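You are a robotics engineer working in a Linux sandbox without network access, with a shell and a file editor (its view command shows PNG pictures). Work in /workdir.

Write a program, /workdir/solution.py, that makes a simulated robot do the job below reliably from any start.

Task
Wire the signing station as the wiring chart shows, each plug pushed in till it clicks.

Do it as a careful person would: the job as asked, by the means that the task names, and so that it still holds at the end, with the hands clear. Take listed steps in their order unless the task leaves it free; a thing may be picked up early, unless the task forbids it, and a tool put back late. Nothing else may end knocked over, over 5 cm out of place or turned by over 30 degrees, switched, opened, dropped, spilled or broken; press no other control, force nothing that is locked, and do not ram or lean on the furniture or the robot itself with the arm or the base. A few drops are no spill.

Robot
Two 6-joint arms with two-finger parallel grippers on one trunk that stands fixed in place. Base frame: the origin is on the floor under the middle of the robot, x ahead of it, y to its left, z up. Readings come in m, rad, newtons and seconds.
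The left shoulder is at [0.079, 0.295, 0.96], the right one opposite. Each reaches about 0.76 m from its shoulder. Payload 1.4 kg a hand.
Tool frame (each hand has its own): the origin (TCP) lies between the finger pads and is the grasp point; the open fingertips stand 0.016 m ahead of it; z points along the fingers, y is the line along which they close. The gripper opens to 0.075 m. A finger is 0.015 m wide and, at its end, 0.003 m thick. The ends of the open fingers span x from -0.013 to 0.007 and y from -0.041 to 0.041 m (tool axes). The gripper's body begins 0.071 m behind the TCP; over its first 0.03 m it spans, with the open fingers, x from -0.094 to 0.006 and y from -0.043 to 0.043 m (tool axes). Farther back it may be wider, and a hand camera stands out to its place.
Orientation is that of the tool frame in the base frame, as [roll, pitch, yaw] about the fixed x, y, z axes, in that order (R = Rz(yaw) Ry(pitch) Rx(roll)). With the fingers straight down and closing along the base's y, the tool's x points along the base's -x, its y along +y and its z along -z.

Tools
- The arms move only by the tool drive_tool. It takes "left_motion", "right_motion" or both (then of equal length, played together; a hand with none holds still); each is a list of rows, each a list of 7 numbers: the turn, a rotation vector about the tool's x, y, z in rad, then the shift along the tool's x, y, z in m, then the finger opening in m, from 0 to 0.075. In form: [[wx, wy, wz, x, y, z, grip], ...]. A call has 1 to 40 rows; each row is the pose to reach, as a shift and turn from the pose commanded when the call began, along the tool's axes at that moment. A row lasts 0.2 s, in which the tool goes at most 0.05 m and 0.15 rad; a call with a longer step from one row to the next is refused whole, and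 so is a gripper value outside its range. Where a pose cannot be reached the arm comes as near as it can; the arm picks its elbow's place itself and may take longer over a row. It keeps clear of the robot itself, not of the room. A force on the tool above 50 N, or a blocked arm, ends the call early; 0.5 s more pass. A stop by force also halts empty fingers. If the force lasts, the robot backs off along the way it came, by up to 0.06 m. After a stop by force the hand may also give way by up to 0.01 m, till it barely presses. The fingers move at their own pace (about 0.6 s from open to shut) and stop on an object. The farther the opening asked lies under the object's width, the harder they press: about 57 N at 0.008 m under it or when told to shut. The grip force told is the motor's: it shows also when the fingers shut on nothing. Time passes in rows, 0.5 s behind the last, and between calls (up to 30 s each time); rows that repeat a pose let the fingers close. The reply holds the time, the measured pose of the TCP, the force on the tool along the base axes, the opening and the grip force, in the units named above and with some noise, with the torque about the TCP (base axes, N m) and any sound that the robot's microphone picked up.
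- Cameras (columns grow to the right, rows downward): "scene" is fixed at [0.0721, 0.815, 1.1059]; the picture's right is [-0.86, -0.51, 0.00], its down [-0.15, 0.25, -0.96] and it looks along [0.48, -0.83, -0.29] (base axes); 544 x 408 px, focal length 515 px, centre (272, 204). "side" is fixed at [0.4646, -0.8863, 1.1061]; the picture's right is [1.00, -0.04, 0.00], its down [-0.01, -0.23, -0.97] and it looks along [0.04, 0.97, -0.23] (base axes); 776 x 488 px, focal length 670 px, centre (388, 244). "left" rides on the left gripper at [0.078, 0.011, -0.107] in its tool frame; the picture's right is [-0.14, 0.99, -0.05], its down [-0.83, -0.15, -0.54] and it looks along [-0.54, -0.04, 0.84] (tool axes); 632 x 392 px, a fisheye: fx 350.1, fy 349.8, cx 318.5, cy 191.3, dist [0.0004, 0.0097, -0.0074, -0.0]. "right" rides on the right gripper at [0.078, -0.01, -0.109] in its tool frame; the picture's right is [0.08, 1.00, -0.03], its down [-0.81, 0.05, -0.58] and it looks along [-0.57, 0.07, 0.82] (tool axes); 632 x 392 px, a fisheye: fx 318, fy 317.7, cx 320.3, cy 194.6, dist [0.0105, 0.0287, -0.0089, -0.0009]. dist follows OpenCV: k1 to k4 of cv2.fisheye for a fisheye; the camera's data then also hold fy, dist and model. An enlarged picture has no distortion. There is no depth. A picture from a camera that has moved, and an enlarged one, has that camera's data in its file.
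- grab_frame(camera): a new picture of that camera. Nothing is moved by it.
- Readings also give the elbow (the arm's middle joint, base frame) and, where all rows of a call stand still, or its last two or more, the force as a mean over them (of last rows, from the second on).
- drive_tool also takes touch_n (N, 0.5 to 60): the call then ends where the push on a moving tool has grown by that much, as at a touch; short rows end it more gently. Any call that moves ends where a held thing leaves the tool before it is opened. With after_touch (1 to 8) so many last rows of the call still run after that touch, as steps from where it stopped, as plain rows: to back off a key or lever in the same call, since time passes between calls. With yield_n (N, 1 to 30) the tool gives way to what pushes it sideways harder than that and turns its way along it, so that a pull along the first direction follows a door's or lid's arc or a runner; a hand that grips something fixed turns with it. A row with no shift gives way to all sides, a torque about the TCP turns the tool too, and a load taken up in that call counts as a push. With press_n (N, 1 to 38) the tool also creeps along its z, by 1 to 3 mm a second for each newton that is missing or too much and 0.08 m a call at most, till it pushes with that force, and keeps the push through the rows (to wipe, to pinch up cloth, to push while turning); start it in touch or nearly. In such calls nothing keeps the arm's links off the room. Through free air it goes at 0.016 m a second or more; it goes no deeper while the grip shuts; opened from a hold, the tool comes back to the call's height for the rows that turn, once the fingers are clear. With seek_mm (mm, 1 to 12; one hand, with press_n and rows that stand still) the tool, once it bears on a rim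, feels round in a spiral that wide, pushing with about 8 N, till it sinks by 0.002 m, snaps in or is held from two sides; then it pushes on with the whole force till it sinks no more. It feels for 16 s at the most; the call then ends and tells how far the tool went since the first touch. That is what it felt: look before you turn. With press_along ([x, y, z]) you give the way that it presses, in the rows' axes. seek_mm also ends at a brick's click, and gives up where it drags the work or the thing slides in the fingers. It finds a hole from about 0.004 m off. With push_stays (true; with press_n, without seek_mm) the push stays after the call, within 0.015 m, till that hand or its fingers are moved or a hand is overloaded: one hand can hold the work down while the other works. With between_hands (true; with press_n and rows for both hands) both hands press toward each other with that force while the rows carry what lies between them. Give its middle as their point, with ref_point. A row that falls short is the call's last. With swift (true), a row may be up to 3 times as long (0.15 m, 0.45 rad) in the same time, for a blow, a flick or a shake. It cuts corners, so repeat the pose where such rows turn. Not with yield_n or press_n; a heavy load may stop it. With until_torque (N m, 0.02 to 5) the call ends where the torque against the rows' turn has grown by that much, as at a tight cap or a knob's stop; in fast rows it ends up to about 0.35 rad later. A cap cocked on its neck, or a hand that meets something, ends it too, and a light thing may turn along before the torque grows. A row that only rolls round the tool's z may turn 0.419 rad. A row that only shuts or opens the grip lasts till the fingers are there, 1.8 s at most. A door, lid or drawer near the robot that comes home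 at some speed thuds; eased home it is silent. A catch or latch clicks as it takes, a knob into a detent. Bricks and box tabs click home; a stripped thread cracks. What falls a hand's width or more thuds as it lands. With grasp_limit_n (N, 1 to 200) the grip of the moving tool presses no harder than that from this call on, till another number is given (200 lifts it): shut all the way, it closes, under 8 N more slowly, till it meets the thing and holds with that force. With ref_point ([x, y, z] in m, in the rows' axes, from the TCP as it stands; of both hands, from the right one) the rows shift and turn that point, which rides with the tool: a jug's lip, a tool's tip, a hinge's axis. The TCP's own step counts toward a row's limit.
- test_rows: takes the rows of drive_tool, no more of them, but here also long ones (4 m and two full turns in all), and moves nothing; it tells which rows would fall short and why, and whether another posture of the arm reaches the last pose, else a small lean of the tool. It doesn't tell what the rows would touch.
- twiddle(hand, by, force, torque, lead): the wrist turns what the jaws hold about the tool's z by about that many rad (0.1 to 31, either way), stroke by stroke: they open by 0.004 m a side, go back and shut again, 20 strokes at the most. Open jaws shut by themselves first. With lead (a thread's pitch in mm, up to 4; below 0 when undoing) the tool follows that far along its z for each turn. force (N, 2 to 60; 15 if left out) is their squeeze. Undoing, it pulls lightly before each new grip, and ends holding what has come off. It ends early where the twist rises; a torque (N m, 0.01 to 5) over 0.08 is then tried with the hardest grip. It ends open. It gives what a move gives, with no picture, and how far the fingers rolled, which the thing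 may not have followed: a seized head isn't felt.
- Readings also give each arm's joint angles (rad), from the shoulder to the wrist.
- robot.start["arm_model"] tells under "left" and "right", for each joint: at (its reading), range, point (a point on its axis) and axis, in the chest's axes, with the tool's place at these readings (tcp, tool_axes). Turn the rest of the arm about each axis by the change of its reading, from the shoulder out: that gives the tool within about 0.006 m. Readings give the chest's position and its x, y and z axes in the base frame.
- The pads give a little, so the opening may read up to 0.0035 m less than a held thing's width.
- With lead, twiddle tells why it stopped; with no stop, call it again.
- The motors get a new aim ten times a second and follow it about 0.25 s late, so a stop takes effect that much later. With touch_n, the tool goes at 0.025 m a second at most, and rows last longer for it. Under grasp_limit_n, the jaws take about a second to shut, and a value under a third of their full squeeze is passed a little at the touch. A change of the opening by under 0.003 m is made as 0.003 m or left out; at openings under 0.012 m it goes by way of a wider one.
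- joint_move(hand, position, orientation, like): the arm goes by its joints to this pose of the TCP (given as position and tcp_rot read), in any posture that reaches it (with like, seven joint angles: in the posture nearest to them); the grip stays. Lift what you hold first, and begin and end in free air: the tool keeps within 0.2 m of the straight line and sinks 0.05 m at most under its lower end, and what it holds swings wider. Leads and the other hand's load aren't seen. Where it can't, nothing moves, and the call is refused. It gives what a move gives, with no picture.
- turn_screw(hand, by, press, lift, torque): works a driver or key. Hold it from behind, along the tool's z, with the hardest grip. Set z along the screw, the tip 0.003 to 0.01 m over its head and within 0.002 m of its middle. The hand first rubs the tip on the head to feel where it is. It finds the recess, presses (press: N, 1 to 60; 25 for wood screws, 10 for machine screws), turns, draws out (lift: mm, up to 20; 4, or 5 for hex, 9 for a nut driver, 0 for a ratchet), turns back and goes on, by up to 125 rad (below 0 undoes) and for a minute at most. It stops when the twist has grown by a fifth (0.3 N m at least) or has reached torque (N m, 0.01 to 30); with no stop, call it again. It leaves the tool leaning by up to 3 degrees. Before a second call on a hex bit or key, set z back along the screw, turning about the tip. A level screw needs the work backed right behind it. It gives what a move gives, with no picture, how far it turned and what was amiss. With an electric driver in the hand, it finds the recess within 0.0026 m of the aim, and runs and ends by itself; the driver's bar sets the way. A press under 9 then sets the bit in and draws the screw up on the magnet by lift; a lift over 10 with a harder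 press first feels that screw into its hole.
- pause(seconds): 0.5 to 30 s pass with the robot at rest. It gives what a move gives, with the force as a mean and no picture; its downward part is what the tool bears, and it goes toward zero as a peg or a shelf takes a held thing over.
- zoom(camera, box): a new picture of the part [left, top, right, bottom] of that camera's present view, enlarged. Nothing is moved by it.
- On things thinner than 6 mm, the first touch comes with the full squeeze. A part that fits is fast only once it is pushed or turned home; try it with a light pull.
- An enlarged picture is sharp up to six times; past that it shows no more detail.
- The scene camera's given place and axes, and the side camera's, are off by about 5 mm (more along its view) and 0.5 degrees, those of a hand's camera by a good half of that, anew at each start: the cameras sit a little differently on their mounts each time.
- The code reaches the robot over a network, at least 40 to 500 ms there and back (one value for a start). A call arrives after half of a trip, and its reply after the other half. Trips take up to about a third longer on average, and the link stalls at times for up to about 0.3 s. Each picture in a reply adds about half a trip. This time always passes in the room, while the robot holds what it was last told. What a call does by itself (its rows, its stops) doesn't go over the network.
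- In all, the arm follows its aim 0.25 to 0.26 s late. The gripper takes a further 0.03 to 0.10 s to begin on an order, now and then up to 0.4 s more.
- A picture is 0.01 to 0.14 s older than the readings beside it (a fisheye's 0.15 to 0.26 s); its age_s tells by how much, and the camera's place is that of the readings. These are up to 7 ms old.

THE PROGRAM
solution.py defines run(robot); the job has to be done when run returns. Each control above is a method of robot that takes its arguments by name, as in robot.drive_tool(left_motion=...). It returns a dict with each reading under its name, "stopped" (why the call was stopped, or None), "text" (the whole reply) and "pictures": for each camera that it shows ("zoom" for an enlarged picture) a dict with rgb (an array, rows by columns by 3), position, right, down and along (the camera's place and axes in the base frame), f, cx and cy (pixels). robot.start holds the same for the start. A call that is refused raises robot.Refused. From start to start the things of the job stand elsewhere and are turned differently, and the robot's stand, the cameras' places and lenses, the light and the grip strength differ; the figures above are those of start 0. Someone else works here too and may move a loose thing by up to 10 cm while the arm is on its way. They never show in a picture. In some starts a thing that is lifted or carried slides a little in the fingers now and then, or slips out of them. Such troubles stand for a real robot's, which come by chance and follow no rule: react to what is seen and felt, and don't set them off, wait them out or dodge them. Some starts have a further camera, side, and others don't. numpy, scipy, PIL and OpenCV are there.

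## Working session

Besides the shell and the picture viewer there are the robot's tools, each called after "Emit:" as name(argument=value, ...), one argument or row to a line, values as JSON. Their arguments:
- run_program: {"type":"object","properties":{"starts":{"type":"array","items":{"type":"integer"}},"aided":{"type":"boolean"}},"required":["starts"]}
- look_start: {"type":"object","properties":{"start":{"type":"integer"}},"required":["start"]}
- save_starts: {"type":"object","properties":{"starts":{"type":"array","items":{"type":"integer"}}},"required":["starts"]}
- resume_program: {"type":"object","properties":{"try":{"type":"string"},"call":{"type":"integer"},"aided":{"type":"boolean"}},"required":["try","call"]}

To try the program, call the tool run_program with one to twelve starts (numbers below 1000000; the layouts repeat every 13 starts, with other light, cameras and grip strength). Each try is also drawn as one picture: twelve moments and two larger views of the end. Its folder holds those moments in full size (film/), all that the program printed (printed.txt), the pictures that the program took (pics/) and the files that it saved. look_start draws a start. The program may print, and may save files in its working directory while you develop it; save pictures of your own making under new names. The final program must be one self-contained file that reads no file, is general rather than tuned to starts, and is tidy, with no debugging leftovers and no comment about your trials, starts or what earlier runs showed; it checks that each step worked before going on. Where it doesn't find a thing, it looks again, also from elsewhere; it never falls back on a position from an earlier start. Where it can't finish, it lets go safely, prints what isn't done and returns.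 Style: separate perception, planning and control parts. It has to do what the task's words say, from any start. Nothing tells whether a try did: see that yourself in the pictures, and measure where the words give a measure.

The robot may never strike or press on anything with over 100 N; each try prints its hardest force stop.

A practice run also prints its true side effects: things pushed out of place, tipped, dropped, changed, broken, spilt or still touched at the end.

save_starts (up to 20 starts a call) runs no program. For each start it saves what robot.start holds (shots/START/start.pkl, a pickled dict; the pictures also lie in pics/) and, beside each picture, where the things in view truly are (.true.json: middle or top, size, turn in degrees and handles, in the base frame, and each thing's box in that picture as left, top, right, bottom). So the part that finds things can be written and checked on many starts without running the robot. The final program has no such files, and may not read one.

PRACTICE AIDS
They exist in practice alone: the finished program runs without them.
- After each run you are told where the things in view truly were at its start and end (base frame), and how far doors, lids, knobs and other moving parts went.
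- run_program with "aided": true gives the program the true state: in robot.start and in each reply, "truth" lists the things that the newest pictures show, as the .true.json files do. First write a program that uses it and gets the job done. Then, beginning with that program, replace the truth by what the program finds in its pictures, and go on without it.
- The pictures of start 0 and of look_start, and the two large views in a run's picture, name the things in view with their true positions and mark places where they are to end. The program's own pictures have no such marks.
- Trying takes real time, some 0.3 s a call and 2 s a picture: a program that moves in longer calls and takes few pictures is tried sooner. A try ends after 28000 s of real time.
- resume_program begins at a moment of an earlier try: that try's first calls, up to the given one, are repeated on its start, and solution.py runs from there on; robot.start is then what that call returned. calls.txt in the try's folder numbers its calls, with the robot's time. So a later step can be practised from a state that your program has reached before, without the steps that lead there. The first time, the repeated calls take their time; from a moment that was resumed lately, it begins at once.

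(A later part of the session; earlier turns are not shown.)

Emit:
run_program(
  starts=[500,501,502,503,504,505,506,507,508,509,510,511],
)

```text
start 500: the program ran to its end; ended at 557 s after 357 calls; force stops 0; side effects: none; picture: runs/047_start500/film.png
truly, at the start (base frame, m): white lead middle [0.212, 0.267, 0.736]; white plug middle [0.335, 0.157, 0.739], turned -65.0 degrees; white plug middle [0.308, 0.381, 0.739], turned -123.0 degrees; yellow lead middle [0.342, 0.265, 0.737]; yellow plug middle [0.423, 0.251, 0.74], turned -66.0 degrees; yellow plug middle [0.402, 0.3, 0.74], turned -103.0 degrees; red lead middle [0.323, -0.101, 0.736]; red plug middle [0.39, 0.047, 0.739], turned -79.0 degrees; red plug middle [0.492, -0.182, 0.739], turned -75.0 degrees; blue lead middle [0.371, -0.075, 0.737]; blue plug middle [0.417, 0.001, 0.741], turned -79.0 degrees; blue plug middle [0.464, -0.107, 0.741], turned -74.0 degrees; cream cleaner middle [0.475, 0.645, 0.841], turned -36.0 degrees; wiring chart middle [0.76, 0.168, 0.896], turned -85.0 degrees
truly, at the end (base frame, m): white lead middle [0.349, 0.268, 0.748]; white plug middle [0.485, 0.147, 0.773], turned -82.0 degrees; white plug middle [0.444, 0.434, 0.773], turned -81.0 degrees; yellow lead middle [0.399, 0.238, 0.766]; yellow plug middle [0.478, 0.196, 0.774], turned -82.0 degrees; yellow plug middle [0.463, 0.3, 0.773], turned -82.0 degrees; red lead middle [0.396, -0.058, 0.749]; red plug middle [0.492, 0.097, 0.773], turned -82.0 degrees; red plug middle [0.532, -0.183, 0.773], turned -82.0 degrees; blue lead middle [0.435, -0.018, 0.764]; blue plug middle [0.501, 0.048, 0.773], turned -82.0 degrees; blue plug middle [0.516, -0.061, 0.773], turned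 -82.0 degrees; cream cleaner middle [0.475, 0.645, 0.841], turned -36.0 degrees
All plugs have clicked home.

start 501: the program ran to its end; ended at 637 s after 333 calls; force stops 0; side effects: none; picture: runs/047_start501/film.png
truly, at the start (base frame, m): white lead middle [0.323, 0.365, 0.747]; white plug middle [0.338, 0.185, 0.75], turned -108.0 degrees; white plug middle [0.484, 0.415, 0.75], turned -154.0 degrees; yellow lead middle [0.355, 0.306, 0.747]; yellow plug middle [0.397, 0.239, 0.75], turned -104.0 degrees; yellow plug middle [0.448, 0.327, 0.75], turned -107.0 degrees; red lead middle [0.306, -0.073, 0.747]; red plug middle [0.402, 0.119, 0.75], turned -61.0 degrees; red plug middle [0.404, -0.154, 0.75], turned -37.0 degrees; blue lead middle [0.351, 0.027, 0.748]; blue plug middle [0.443, 0.038, 0.751], turned -123.0 degrees; blue plug middle [0.384, -0.059, 0.751], turned -120.0 degrees; wiring chart middle [0.788, 0.188, 0.899], turned -84.0 degrees
truly, at the end (base frame, m): white lead middle [0.375, 0.286, 0.758]; white plug middle [0.507, 0.158, 0.782], turned -84.0 degrees; white plug middle [0.478, 0.447, 0.782], turned -84.0 degrees; yellow lead middle [0.426, 0.252, 0.777]; yellow plug middle [0.502, 0.205, 0.783], turned -84.0 degrees; yellow plug middle [0.491, 0.313, 0.783], turned -84.0 degrees; red lead middle [0.409, -0.039, 0.759]; red plug middle [0.512, 0.11, 0.783], turned -84.0 degrees; red plug middle [0.54, -0.173, 0.783], turned -84.0 degrees; blue lead middle [0.452, -0.001, 0.775]; blue plug middle [0.518, 0.062, 0.783], turned -84.0 degrees; blue plug middle [0.529, -0.05, 0.782], turned -84.0 degrees
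All plugs have clicked home.

start 502: the program ran to its end; ended at 608 s after 371 calls; force stops 0; side effects: none; picture: runs/047_start502/film.png
truly, at the start (base frame, m): white lead middle [0.271, 0.195, 0.746]; white plug middle [0.437, 0.104, 0.748], turned -100.0 degrees; white plug middle [0.349, 0.34, 0.748], turned -75.0 degrees; yellow lead middle [0.37, 0.151, 0.746]; yellow plug middle [0.419, 0.057, 0.749], turned -123.0 degrees; yellow plug middle [0.449, 0.204, 0.749], turned -98.0 degrees; red lead middle [0.261, -0.156, 0.745]; red plug middle [0.319, -0.013, 0.748], turned -76.0 degrees; red plug middle [0.44, -0.217, 0.748], turned -71.0 degrees; blue lead middle [0.362, -0.123, 0.746]; blue plug middle [0.448, -0.073, 0.75], turned -92.0 degrees; blue plug middle [0.418, -0.195, 0.75], turned -100.0 degrees
truly, at the end (base frame, m): white lead middle [0.373, 0.174, 0.756]; white plug middle [0.497, 0.043, 0.781], turned -87.0 degrees; white plug middle [0.476, 0.333, 0.781], turned -85.0 degrees; yellow lead middle [0.418, 0.14, 0.774]; yellow plug middle [0.493, 0.091, 0.781], turned -86.0 degrees; yellow plug middle [0.485, 0.198, 0.781], turned -86.0 degrees; red lead middle [0.394, -0.153, 0.758]; red plug middle [0.5, -0.005, 0.781], turned -86.0 degrees; red plug middle [0.52, -0.288, 0.782], turned -86.0 degrees; blue lead middle [0.437, -0.115, 0.773]; blue plug middle [0.505, -0.053, 0.781], turned -86.0 degrees; blue plug middle [0.513, -0.166, 0.781], turned -85.0 degrees
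All plugs have clicked home.

start 503: the program ran to its end; ended at 662 s after 340 calls; force stops 0; side effects: none; picture: runs/047_start503/film.png
truly, at the start (base frame, m): white lead middle [0.317, 0.118, 0.744]; white plug middle [0.382, -0.064, 0.747], turned -98.0 degrees; white plug middle [0.452, 0.302, 0.747], turned -73.0 degrees; yellow lead middle [0.372, 0.039, 0.745]; yellow plug middle [0.466, 0.008, 0.748], turned -97.0 degrees; yellow plug middle [0.419, 0.07, 0.748], turned -98.0 degrees; red lead middle [0.216, -0.224, 0.744]; red plug middle [0.351, -0.131, 0.747], turned -105.0 degrees; red plug middle [0.321, -0.378, 0.747], turned -118.0 degrees; blue lead middle [0.314, -0.204, 0.745]; blue plug middle [0.386, -0.166, 0.749], turned -106.0 degrees; blue plug middle [0.383, -0.276, 0.749], turned -111.0 degrees; wiring chart middle [0.729, -0.175, 0.908], turned -98.0 degrees; model motor car middle [0.699, 0.417, 0.827], turned 109.0 degrees
truly, at the end (base frame, m): white lead middle [0.376, 0.097, 0.755]; white plug middle [0.477, -0.06, 0.779], turned -96.0 degrees; white plug middle [0.507, 0.23, 0.779], turned -96.0 degrees; yellow lead middle [0.418, 0.052, 0.774]; yellow plug middle [0.482, -0.012, 0.78], turned -97.0 degrees; yellow plug middle [0.492, 0.096, 0.78], turned -96.0 degrees; red lead middle [0.343, -0.241, 0.756]; red plug middle [0.472, -0.107, 0.78], turned -96.0 degrees; red plug middle [0.442, -0.389, 0.78], turned -97.0 degrees; blue lead middle [0.391, -0.204, 0.773]; blue plug middle [0.469, -0.154, 0.78], turned -96.0 degrees; blue plug middle [0.457, -0.267, 0.78], turned -96.0 degrees
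All plugs have clicked home.

start 504: the program ran to its end; ended at 571 s after 342 calls; force stops 0; side effects: none; picture: runs/047_start504/film.png
truly, at the start (base frame, m): white lead middle [0.276, 0.16, 0.741]; white plug middle [0.412, 0.005, 0.744], turned -106.0 degrees; white plug middle [0.378, 0.267, 0.744], turned -114.0 degrees; yellow lead middle [0.277, 0.124, 0.742]; yellow plug middle [0.36, 0.09, 0.745], turned -86.0 degrees; yellow plug middle [0.329, 0.204, 0.745], turned -61.0 degrees; red lead middle [0.245, -0.234, 0.741]; red plug middle [0.305, -0.075, 0.744], turned -112.0 degrees; red plug middle [0.381, -0.426, 0.744], turned -120.0 degrees; blue lead middle [0.337, -0.21, 0.742]; blue plug middle [0.405, -0.176, 0.746], turned -119.0 degrees; blue plug middle [0.409, -0.243, 0.746], turned -66.0 degrees; wiring chart middle [0.747, -0.064, 0.898], turned -89.0 degrees
truly, at the end (base frame, m): white lead middle [0.363, 0.109, 0.753]; white plug middle [0.48, -0.032, 0.777], turned -90.0 degrees; white plug middle [0.479, 0.259, 0.777], turned -90.0 degrees; yellow lead middle [0.408, 0.068, 0.771]; yellow plug middle [0.48, 0.017, 0.778], turned -90.0 degrees; yellow plug middle [0.479, 0.124, 0.778], turned -90.0 degrees; red lead middle [0.362, -0.232, 0.753]; red plug middle [0.48, -0.081, 0.777], turned -90.0 degrees; red plug middle [0.48, -0.364, 0.777], turned -90.0 degrees; blue lead middle [0.409, -0.187, 0.767]; blue plug middle [0.482, -0.129, 0.777], turned -91.0 degrees; blue plug middle [0.482, -0.242, 0.778], turned -89.0 degrees
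All plugs have clicked home.

start 505: the program ran to its end; ended at 575 s after 345 calls; force stops 0; side effects: none; picture: runs/047_start505/film.png
truly, at the start (base frame, m): white lead middle [0.224, 0.285, 0.735]; white plug middle [0.321, 0.134, 0.738], turned -87.0 degrees; white plug middle [0.352, 0.381, 0.738], turned -122.0 degrees; yellow lead middle [0.328, 0.279, 0.735]; yellow plug middle [0.398, 0.245, 0.739], turned -87.0 degrees; yellow plug middle [0.405, 0.33, 0.739], turned -77.0 degrees; red lead middle [0.275, -0.13, 0.735]; red plug middle [0.35, 0.028, 0.738], turned -76.0 degrees; red plug middle [0.428, -0.241, 0.738], turned -62.0 degrees; blue lead middle [0.366, -0.084, 0.736]; blue plug middle [0.398, 0.01, 0.74], turned -48.0 degrees; blue plug middle [0.436, -0.075, 0.74], turned -25.0 degrees; wiring chart middle [0.715, 0.211, 0.893], turned -74.0 degrees
truly, at the end (base frame, m): white lead middle [0.308, 0.281, 0.747]; white plug middle [0.449, 0.159, 0.772], turned -81.0 degrees; white plug middle [0.402, 0.444, 0.772], turned -80.0 degrees; yellow lead middle [0.362, 0.247, 0.764]; yellow plug middle [0.441, 0.209, 0.773], turned -81.0 degrees; yellow plug middle [0.424, 0.311, 0.773], turned -80.0 degrees; red lead middle [0.364, -0.04, 0.747]; red plug middle [0.458, 0.109, 0.773], turned -81.0 degrees; red plug middle [0.504, -0.17, 0.773], turned -80.0 degrees; blue lead middle [0.404, -0.006, 0.763]; blue plug middle [0.468, 0.059, 0.772], turned -81.0 degrees; blue plug middle [0.486, -0.049, 0.773], turned -79.0 degrees
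All plugs have clicked home.

start 506: the program ran to its end; ended at 627 s after 321 calls; force stops 0; side effects: none; picture: runs/047_start506/film.png
truly, at the start (base frame, m): white lead middle [0.297, 0.125, 0.741]; white plug middle [0.451, 0.019, 0.743], turned -68.0 degrees; white plug middle [0.38, 0.276, 0.743], turned -62.0 degrees; yellow lead middle [0.363, 0.144, 0.741]; yellow plug middle [0.426, 0.114, 0.744], turned -66.0 degrees; yellow plug middle [0.437, 0.206, 0.744], turned -77.0 degrees; red lead middle [0.304, -0.138, 0.741]; red plug middle [0.415, -0.018, 0.743], turned -101.0 degrees; red plug middle [0.442, -0.268, 0.743], turned -97.0 degrees; blue lead middle [0.361, -0.167, 0.741]; blue plug middle [0.373, -0.09, 0.745], turned -54.0 degrees; blue plug middle [0.462, -0.153, 0.745], turned -64.0 degrees
truly, at the end (base frame, m): white lead middle [0.392, 0.185, 0.752]; white plug middle [0.521, 0.036, 0.775], turned -84.0 degrees; white plug middle [0.492, 0.326, 0.776], turned -85.0 degrees; yellow lead middle [0.441, 0.13, 0.769]; yellow plug middle [0.516, 0.083, 0.775], turned -84.0 degrees; yellow plug middle [0.505, 0.192, 0.776], turned -84.0 degrees; red lead middle [0.422, -0.164, 0.753]; red plug middle [0.526, -0.011, 0.776], turned -84.0 degrees; red plug middle [0.554, -0.294, 0.775], turned -85.0 degrees; blue lead middle [0.466, -0.122, 0.768]; blue plug middle [0.532, -0.057, 0.776], turned -84.0 degrees; blue plug middle [0.543, -0.171, 0.776], turned -85.0 degrees
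All plugs have clicked home.

start 507: the program ran to its end; ended at 720 s after 345 calls; force stops 0; side effects: none; picture: runs/047_start507/film.png
truly, at the start (base frame, m): white lead middle [0.279, 0.134, 0.741]; white plug middle [0.427, 0.01, 0.743], turned -74.0 degrees; white plug middle [0.337, 0.352, 0.743], turned -41.0 degrees; yellow lead middle [0.376, 0.26, 0.741]; yellow plug middle [0.426, 0.188, 0.744], turned -105.0 degrees; yellow plug middle [0.464, 0.3, 0.744], turned -97.0 degrees; red lead middle [0.358, -0.11, 0.74]; red plug middle [0.407, 0.068, 0.743], turned -65.0 degrees; red plug middle [0.525, -0.189, 0.743], turned -65.0 degrees; blue lead middle [0.412, -0.105, 0.741]; blue plug middle [0.448, -0.012, 0.745], turned -52.0 degrees; blue plug middle [0.496, -0.116, 0.745], turned -49.0 degrees
truly, at the end (base frame, m): white lead middle [0.39, 0.24, 0.752]; white plug middle [0.535, 0.12, 0.776], turned -78.0 degrees; white plug middle [0.477, 0.405, 0.776], turned -78.0 degrees; yellow lead middle [0.445, 0.206, 0.771]; yellow plug middle [0.526, 0.168, 0.777], turned -79.0 degrees; yellow plug middle [0.504, 0.273, 0.777], turned -78.0 degrees; red lead middle [0.459, -0.087, 0.752]; red plug middle [0.545, 0.073, 0.776], turned -79.0 degrees; red plug middle [0.602, -0.205, 0.776], turned -79.0 degrees; blue lead middle [0.497, -0.043, 0.768]; blue plug middle [0.557, 0.026, 0.777], turned -79.0 degrees; blue plug middle [0.579, -0.084, 0.777], turned -78.0 degrees
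All plugs have clicked home.

start 508: the program ran to its end; ended at 785 s after 374 calls; force stops 0; side effects: none; picture: runs/047_start508/film.png
truly, at the start (base frame, m): white lead middle [0.255, 0.164, 0.744]; white plug middle [0.416, 0.097, 0.747], turned -89.0 degrees; white plug middle [0.32, 0.322, 0.747], turned -71.0 degrees; yellow lead middle [0.396, 0.174, 0.745]; yellow plug middle [0.467, 0.181, 0.748], turned -33.0 degrees; yellow plug middle [0.444, 0.23, 0.748], turned -86.0 degrees; red lead middle [0.311, -0.232, 0.745]; red plug middle [0.367, -0.067, 0.748], turned -79.0 degrees; red plug middle [0.451, -0.286, 0.747], turned -38.0 degrees; blue lead middle [0.337, -0.089, 0.745]; blue plug middle [0.429, -0.057, 0.749], turned -109.0 degrees; blue plug middle [0.375, -0.178, 0.749], turned -128.0 degrees
truly, at the end (base frame, m): white lead middle [0.362, 0.169, 0.755]; white plug middle [0.493, 0.057, 0.779], turned -81.0 degrees; white plug middle [0.445, 0.345, 0.779], turned -81.0 degrees; yellow lead middle [0.407, 0.147, 0.772]; yellow plug middle [0.485, 0.104, 0.78], turned -80.0 degrees; yellow plug middle [0.467, 0.211, 0.78], turned -81.0 degrees; red lead middle [0.409, -0.147, 0.756]; red plug middle [0.501, 0.01, 0.779], turned -80.0 degrees; red plug middle [0.548, -0.27, 0.78], turned -81.0 degrees; blue lead middle [0.45, -0.109, 0.772]; blue plug middle [0.511, -0.036, 0.78], turned -80.0 degrees; blue plug middle [0.53, -0.148, 0.78], turned -80.0 degrees; tumbler middle [0.514, 0.542, 0.788], turned 145.0 degrees
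All plugs have clicked home.

start 509: the program ran to its end; ended at 640 s after 343 calls; force stops 0; side effects: none; picture: runs/047_start509/film.png
truly, at the start (base frame, m): white lead middle [0.316, 0.133, 0.752]; white plug middle [0.321, -0.055, 0.755], turned -144.0 degrees; white plug middle [0.446, 0.152, 0.755], turned -143.0 degrees; yellow lead middle [0.362, 0.066, 0.752]; yellow plug middle [0.388, -0.006, 0.755], turned -114.0 degrees; yellow plug middle [0.429, 0.04, 0.755], turned -161.0 degrees; red lead middle [0.262, -0.211, 0.752]; red plug middle [0.429, -0.128, 0.755], turned -106.0 degrees; red plug middle [0.318, -0.387, 0.755], turned -130.0 degrees; blue lead middle [0.377, -0.232, 0.753]; blue plug middle [0.456, -0.243, 0.756], turned -136.0 degrees; blue plug middle [0.402, -0.325, 0.756], turned -148.0 degrees
truly, at the end (base frame, m): white lead middle [0.406, 0.061, 0.762]; white plug middle [0.475, -0.105, 0.786], turned -103.0 degrees; white plug middle [0.535, 0.18, 0.787], turned -102.0 degrees; yellow lead middle [0.428, 0.008, 0.779]; yellow plug middle [0.484, -0.06, 0.787], turned -101.0 degrees; yellow plug middle [0.507, 0.048, 0.786], turned -102.0 degrees; red lead middle [0.322, -0.271, 0.763]; red plug middle [0.465, -0.152, 0.786], turned -101.0 degrees; red plug middle [0.406, -0.43, 0.787], turned -102.0 degrees; blue lead middle [0.375, -0.24, 0.778]; blue plug middle [0.457, -0.197, 0.787], turned -102.0 degrees; blue plug middle [0.433, -0.309, 0.787], turned -103.0 degrees
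All plugs have clicked home.

start 510: the program ran to its end; ended at 653 s after 359 calls; force stops 0; side effects: none; picture: runs/047_start510/film.png
truly, at the start (base frame, m): white lead middle [0.287, 0.313, 0.739]; white plug middle [0.444, 0.196, 0.742], turned -87.0 degrees; white plug middle [0.374, 0.437, 0.742], turned -92.0 degrees; yellow lead middle [0.349, 0.331, 0.739]; yellow plug middle [0.422, 0.301, 0.742], turned -71.0 degrees; yellow plug middle [0.417, 0.396, 0.742], turned -70.0 degrees; red lead middle [0.432, 0.01, 0.739]; red plug middle [0.54, 0.151, 0.742], turned -132.0 degrees; red plug middle [0.503, -0.14, 0.742], turned -66.0 degrees; blue lead middle [0.455, -0.015, 0.741]; blue plug middle [0.518, 0.009, 0.743], turned -116.0 degrees; blue plug middle [0.536, -0.03, 0.743], turned -65.0 degrees; toilet cleaner bottle middle [0.681, -0.33, 0.87], turned -167.0 degrees
truly, at the end (base frame, m): white lead middle [0.386, 0.301, 0.751]; white plug middle [0.533, 0.185, 0.776], turned -76.0 degrees; white plug middle [0.462, 0.466, 0.776], turned -75.0 degrees; yellow lead middle [0.439, 0.268, 0.767]; yellow plug middle [0.521, 0.234, 0.775], turned -76.0 degrees; yellow plug middle [0.496, 0.336, 0.776], turned -76.0 degrees; red lead middle [0.463, -0.031, 0.751]; red plug middle [0.545, 0.137, 0.776], turned -76.0 degrees; red plug middle [0.614, -0.138, 0.776], turned -75.0 degrees; blue lead middle [0.501, 0.016, 0.768]; blue plug middle [0.56, 0.089, 0.776], turned -76.0 degrees; blue plug middle [0.586, -0.018, 0.776], turned -75.0 degrees; tumbler middle [0.392, 0.667, 0.782], turned 18.0 degrees
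All plugs have clicked home.

start 511: the program ran to its end; ended at 581 s after 358 calls; force stops 0; side effects: none; picture: runs/047_start511/film.png
truly, at the start (base frame, m): white lead middle [0.27, 0.287, 0.749]; white plug middle [0.465, 0.258, 0.752], turned -65.0 degrees; white plug middle [0.296, 0.428, 0.752], turned -80.0 degrees; yellow lead middle [0.328, 0.269, 0.749]; yellow plug middle [0.397, 0.3, 0.752], turned -20.0 degrees; yellow plug middle [0.33, 0.363, 0.752], turned -31.0 degrees; red lead middle [0.298, -0.04, 0.749]; red plug middle [0.328, 0.097, 0.752], turned -98.0 degrees; red plug middle [0.486, -0.18, 0.752], turned -108.0 degrees; blue lead middle [0.385, 0.047, 0.749]; blue plug middle [0.455, 0.073, 0.753], turned -114.0 degrees; blue plug middle [0.459, 0.016, 0.753], turned -73.0 degrees
truly, at the end (base frame, m): white lead middle [0.365, 0.291, 0.76]; white plug middle [0.509, 0.178, 0.784], turned -78.0 degrees; white plug middle [0.449, 0.463, 0.785], turned -78.0 degrees; yellow lead middle [0.418, 0.263, 0.779]; yellow plug middle [0.499, 0.226, 0.785], turned -78.0 degrees; yellow plug middle [0.477, 0.33, 0.786], turned -78.0 degrees; red lead middle [0.436, -0.033, 0.761]; red plug middle [0.519, 0.13, 0.785], turned -78.0 degrees; red plug middle [0.578, -0.147, 0.785], turned -77.0 degrees; blue lead middle [0.471, 0.013, 0.777]; blue plug middle [0.531, 0.083, 0.785], turned -78.0 degrees; blue plug middle [0.554, -0.026, 0.785], turned -78.0 degrees
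All plugs have clicked home.
```

```bash
cd /workdir; cmp solution.py runs/047_start511/solution.py && echo "same file as tested"; python - <<'E'
import cv2,numpy as np
ims=[]
for s in range(500,512):
    im=cv2.imread(f'runs/047_start{s}/film.png')[600:,50:590].copy();cv2.putText(im,str(s),(8,28),0,.9,(255,255,255),2);ims.append(im)
cv2.imwrite('v/a.png',np.vstack([np.hstack(ims[k:k+3]) for k in range(0,12,3)]))
E
```

```text
same file as tested
```

View /workdir/v/a.png

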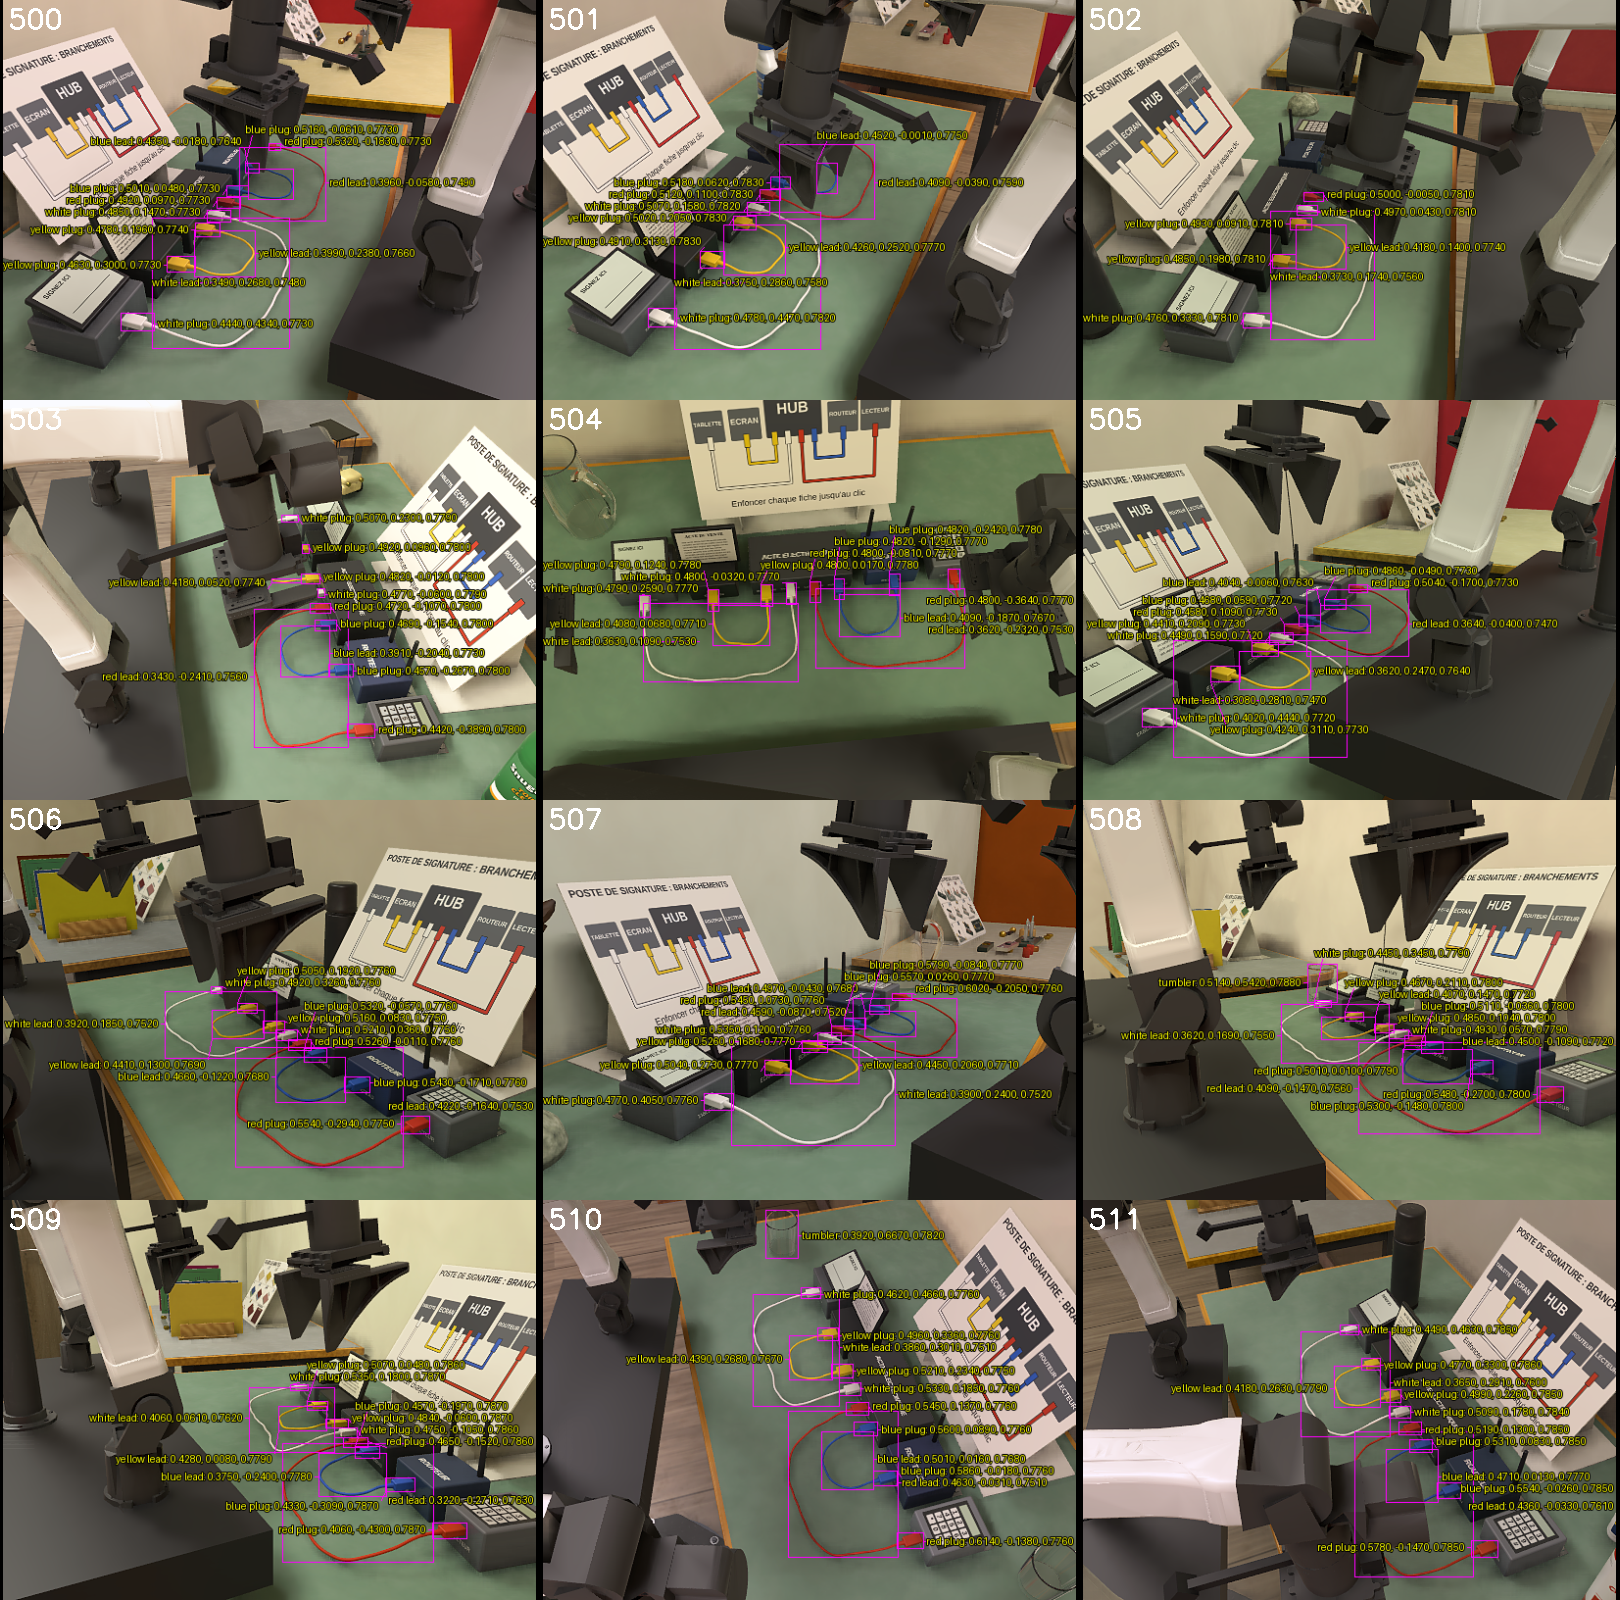

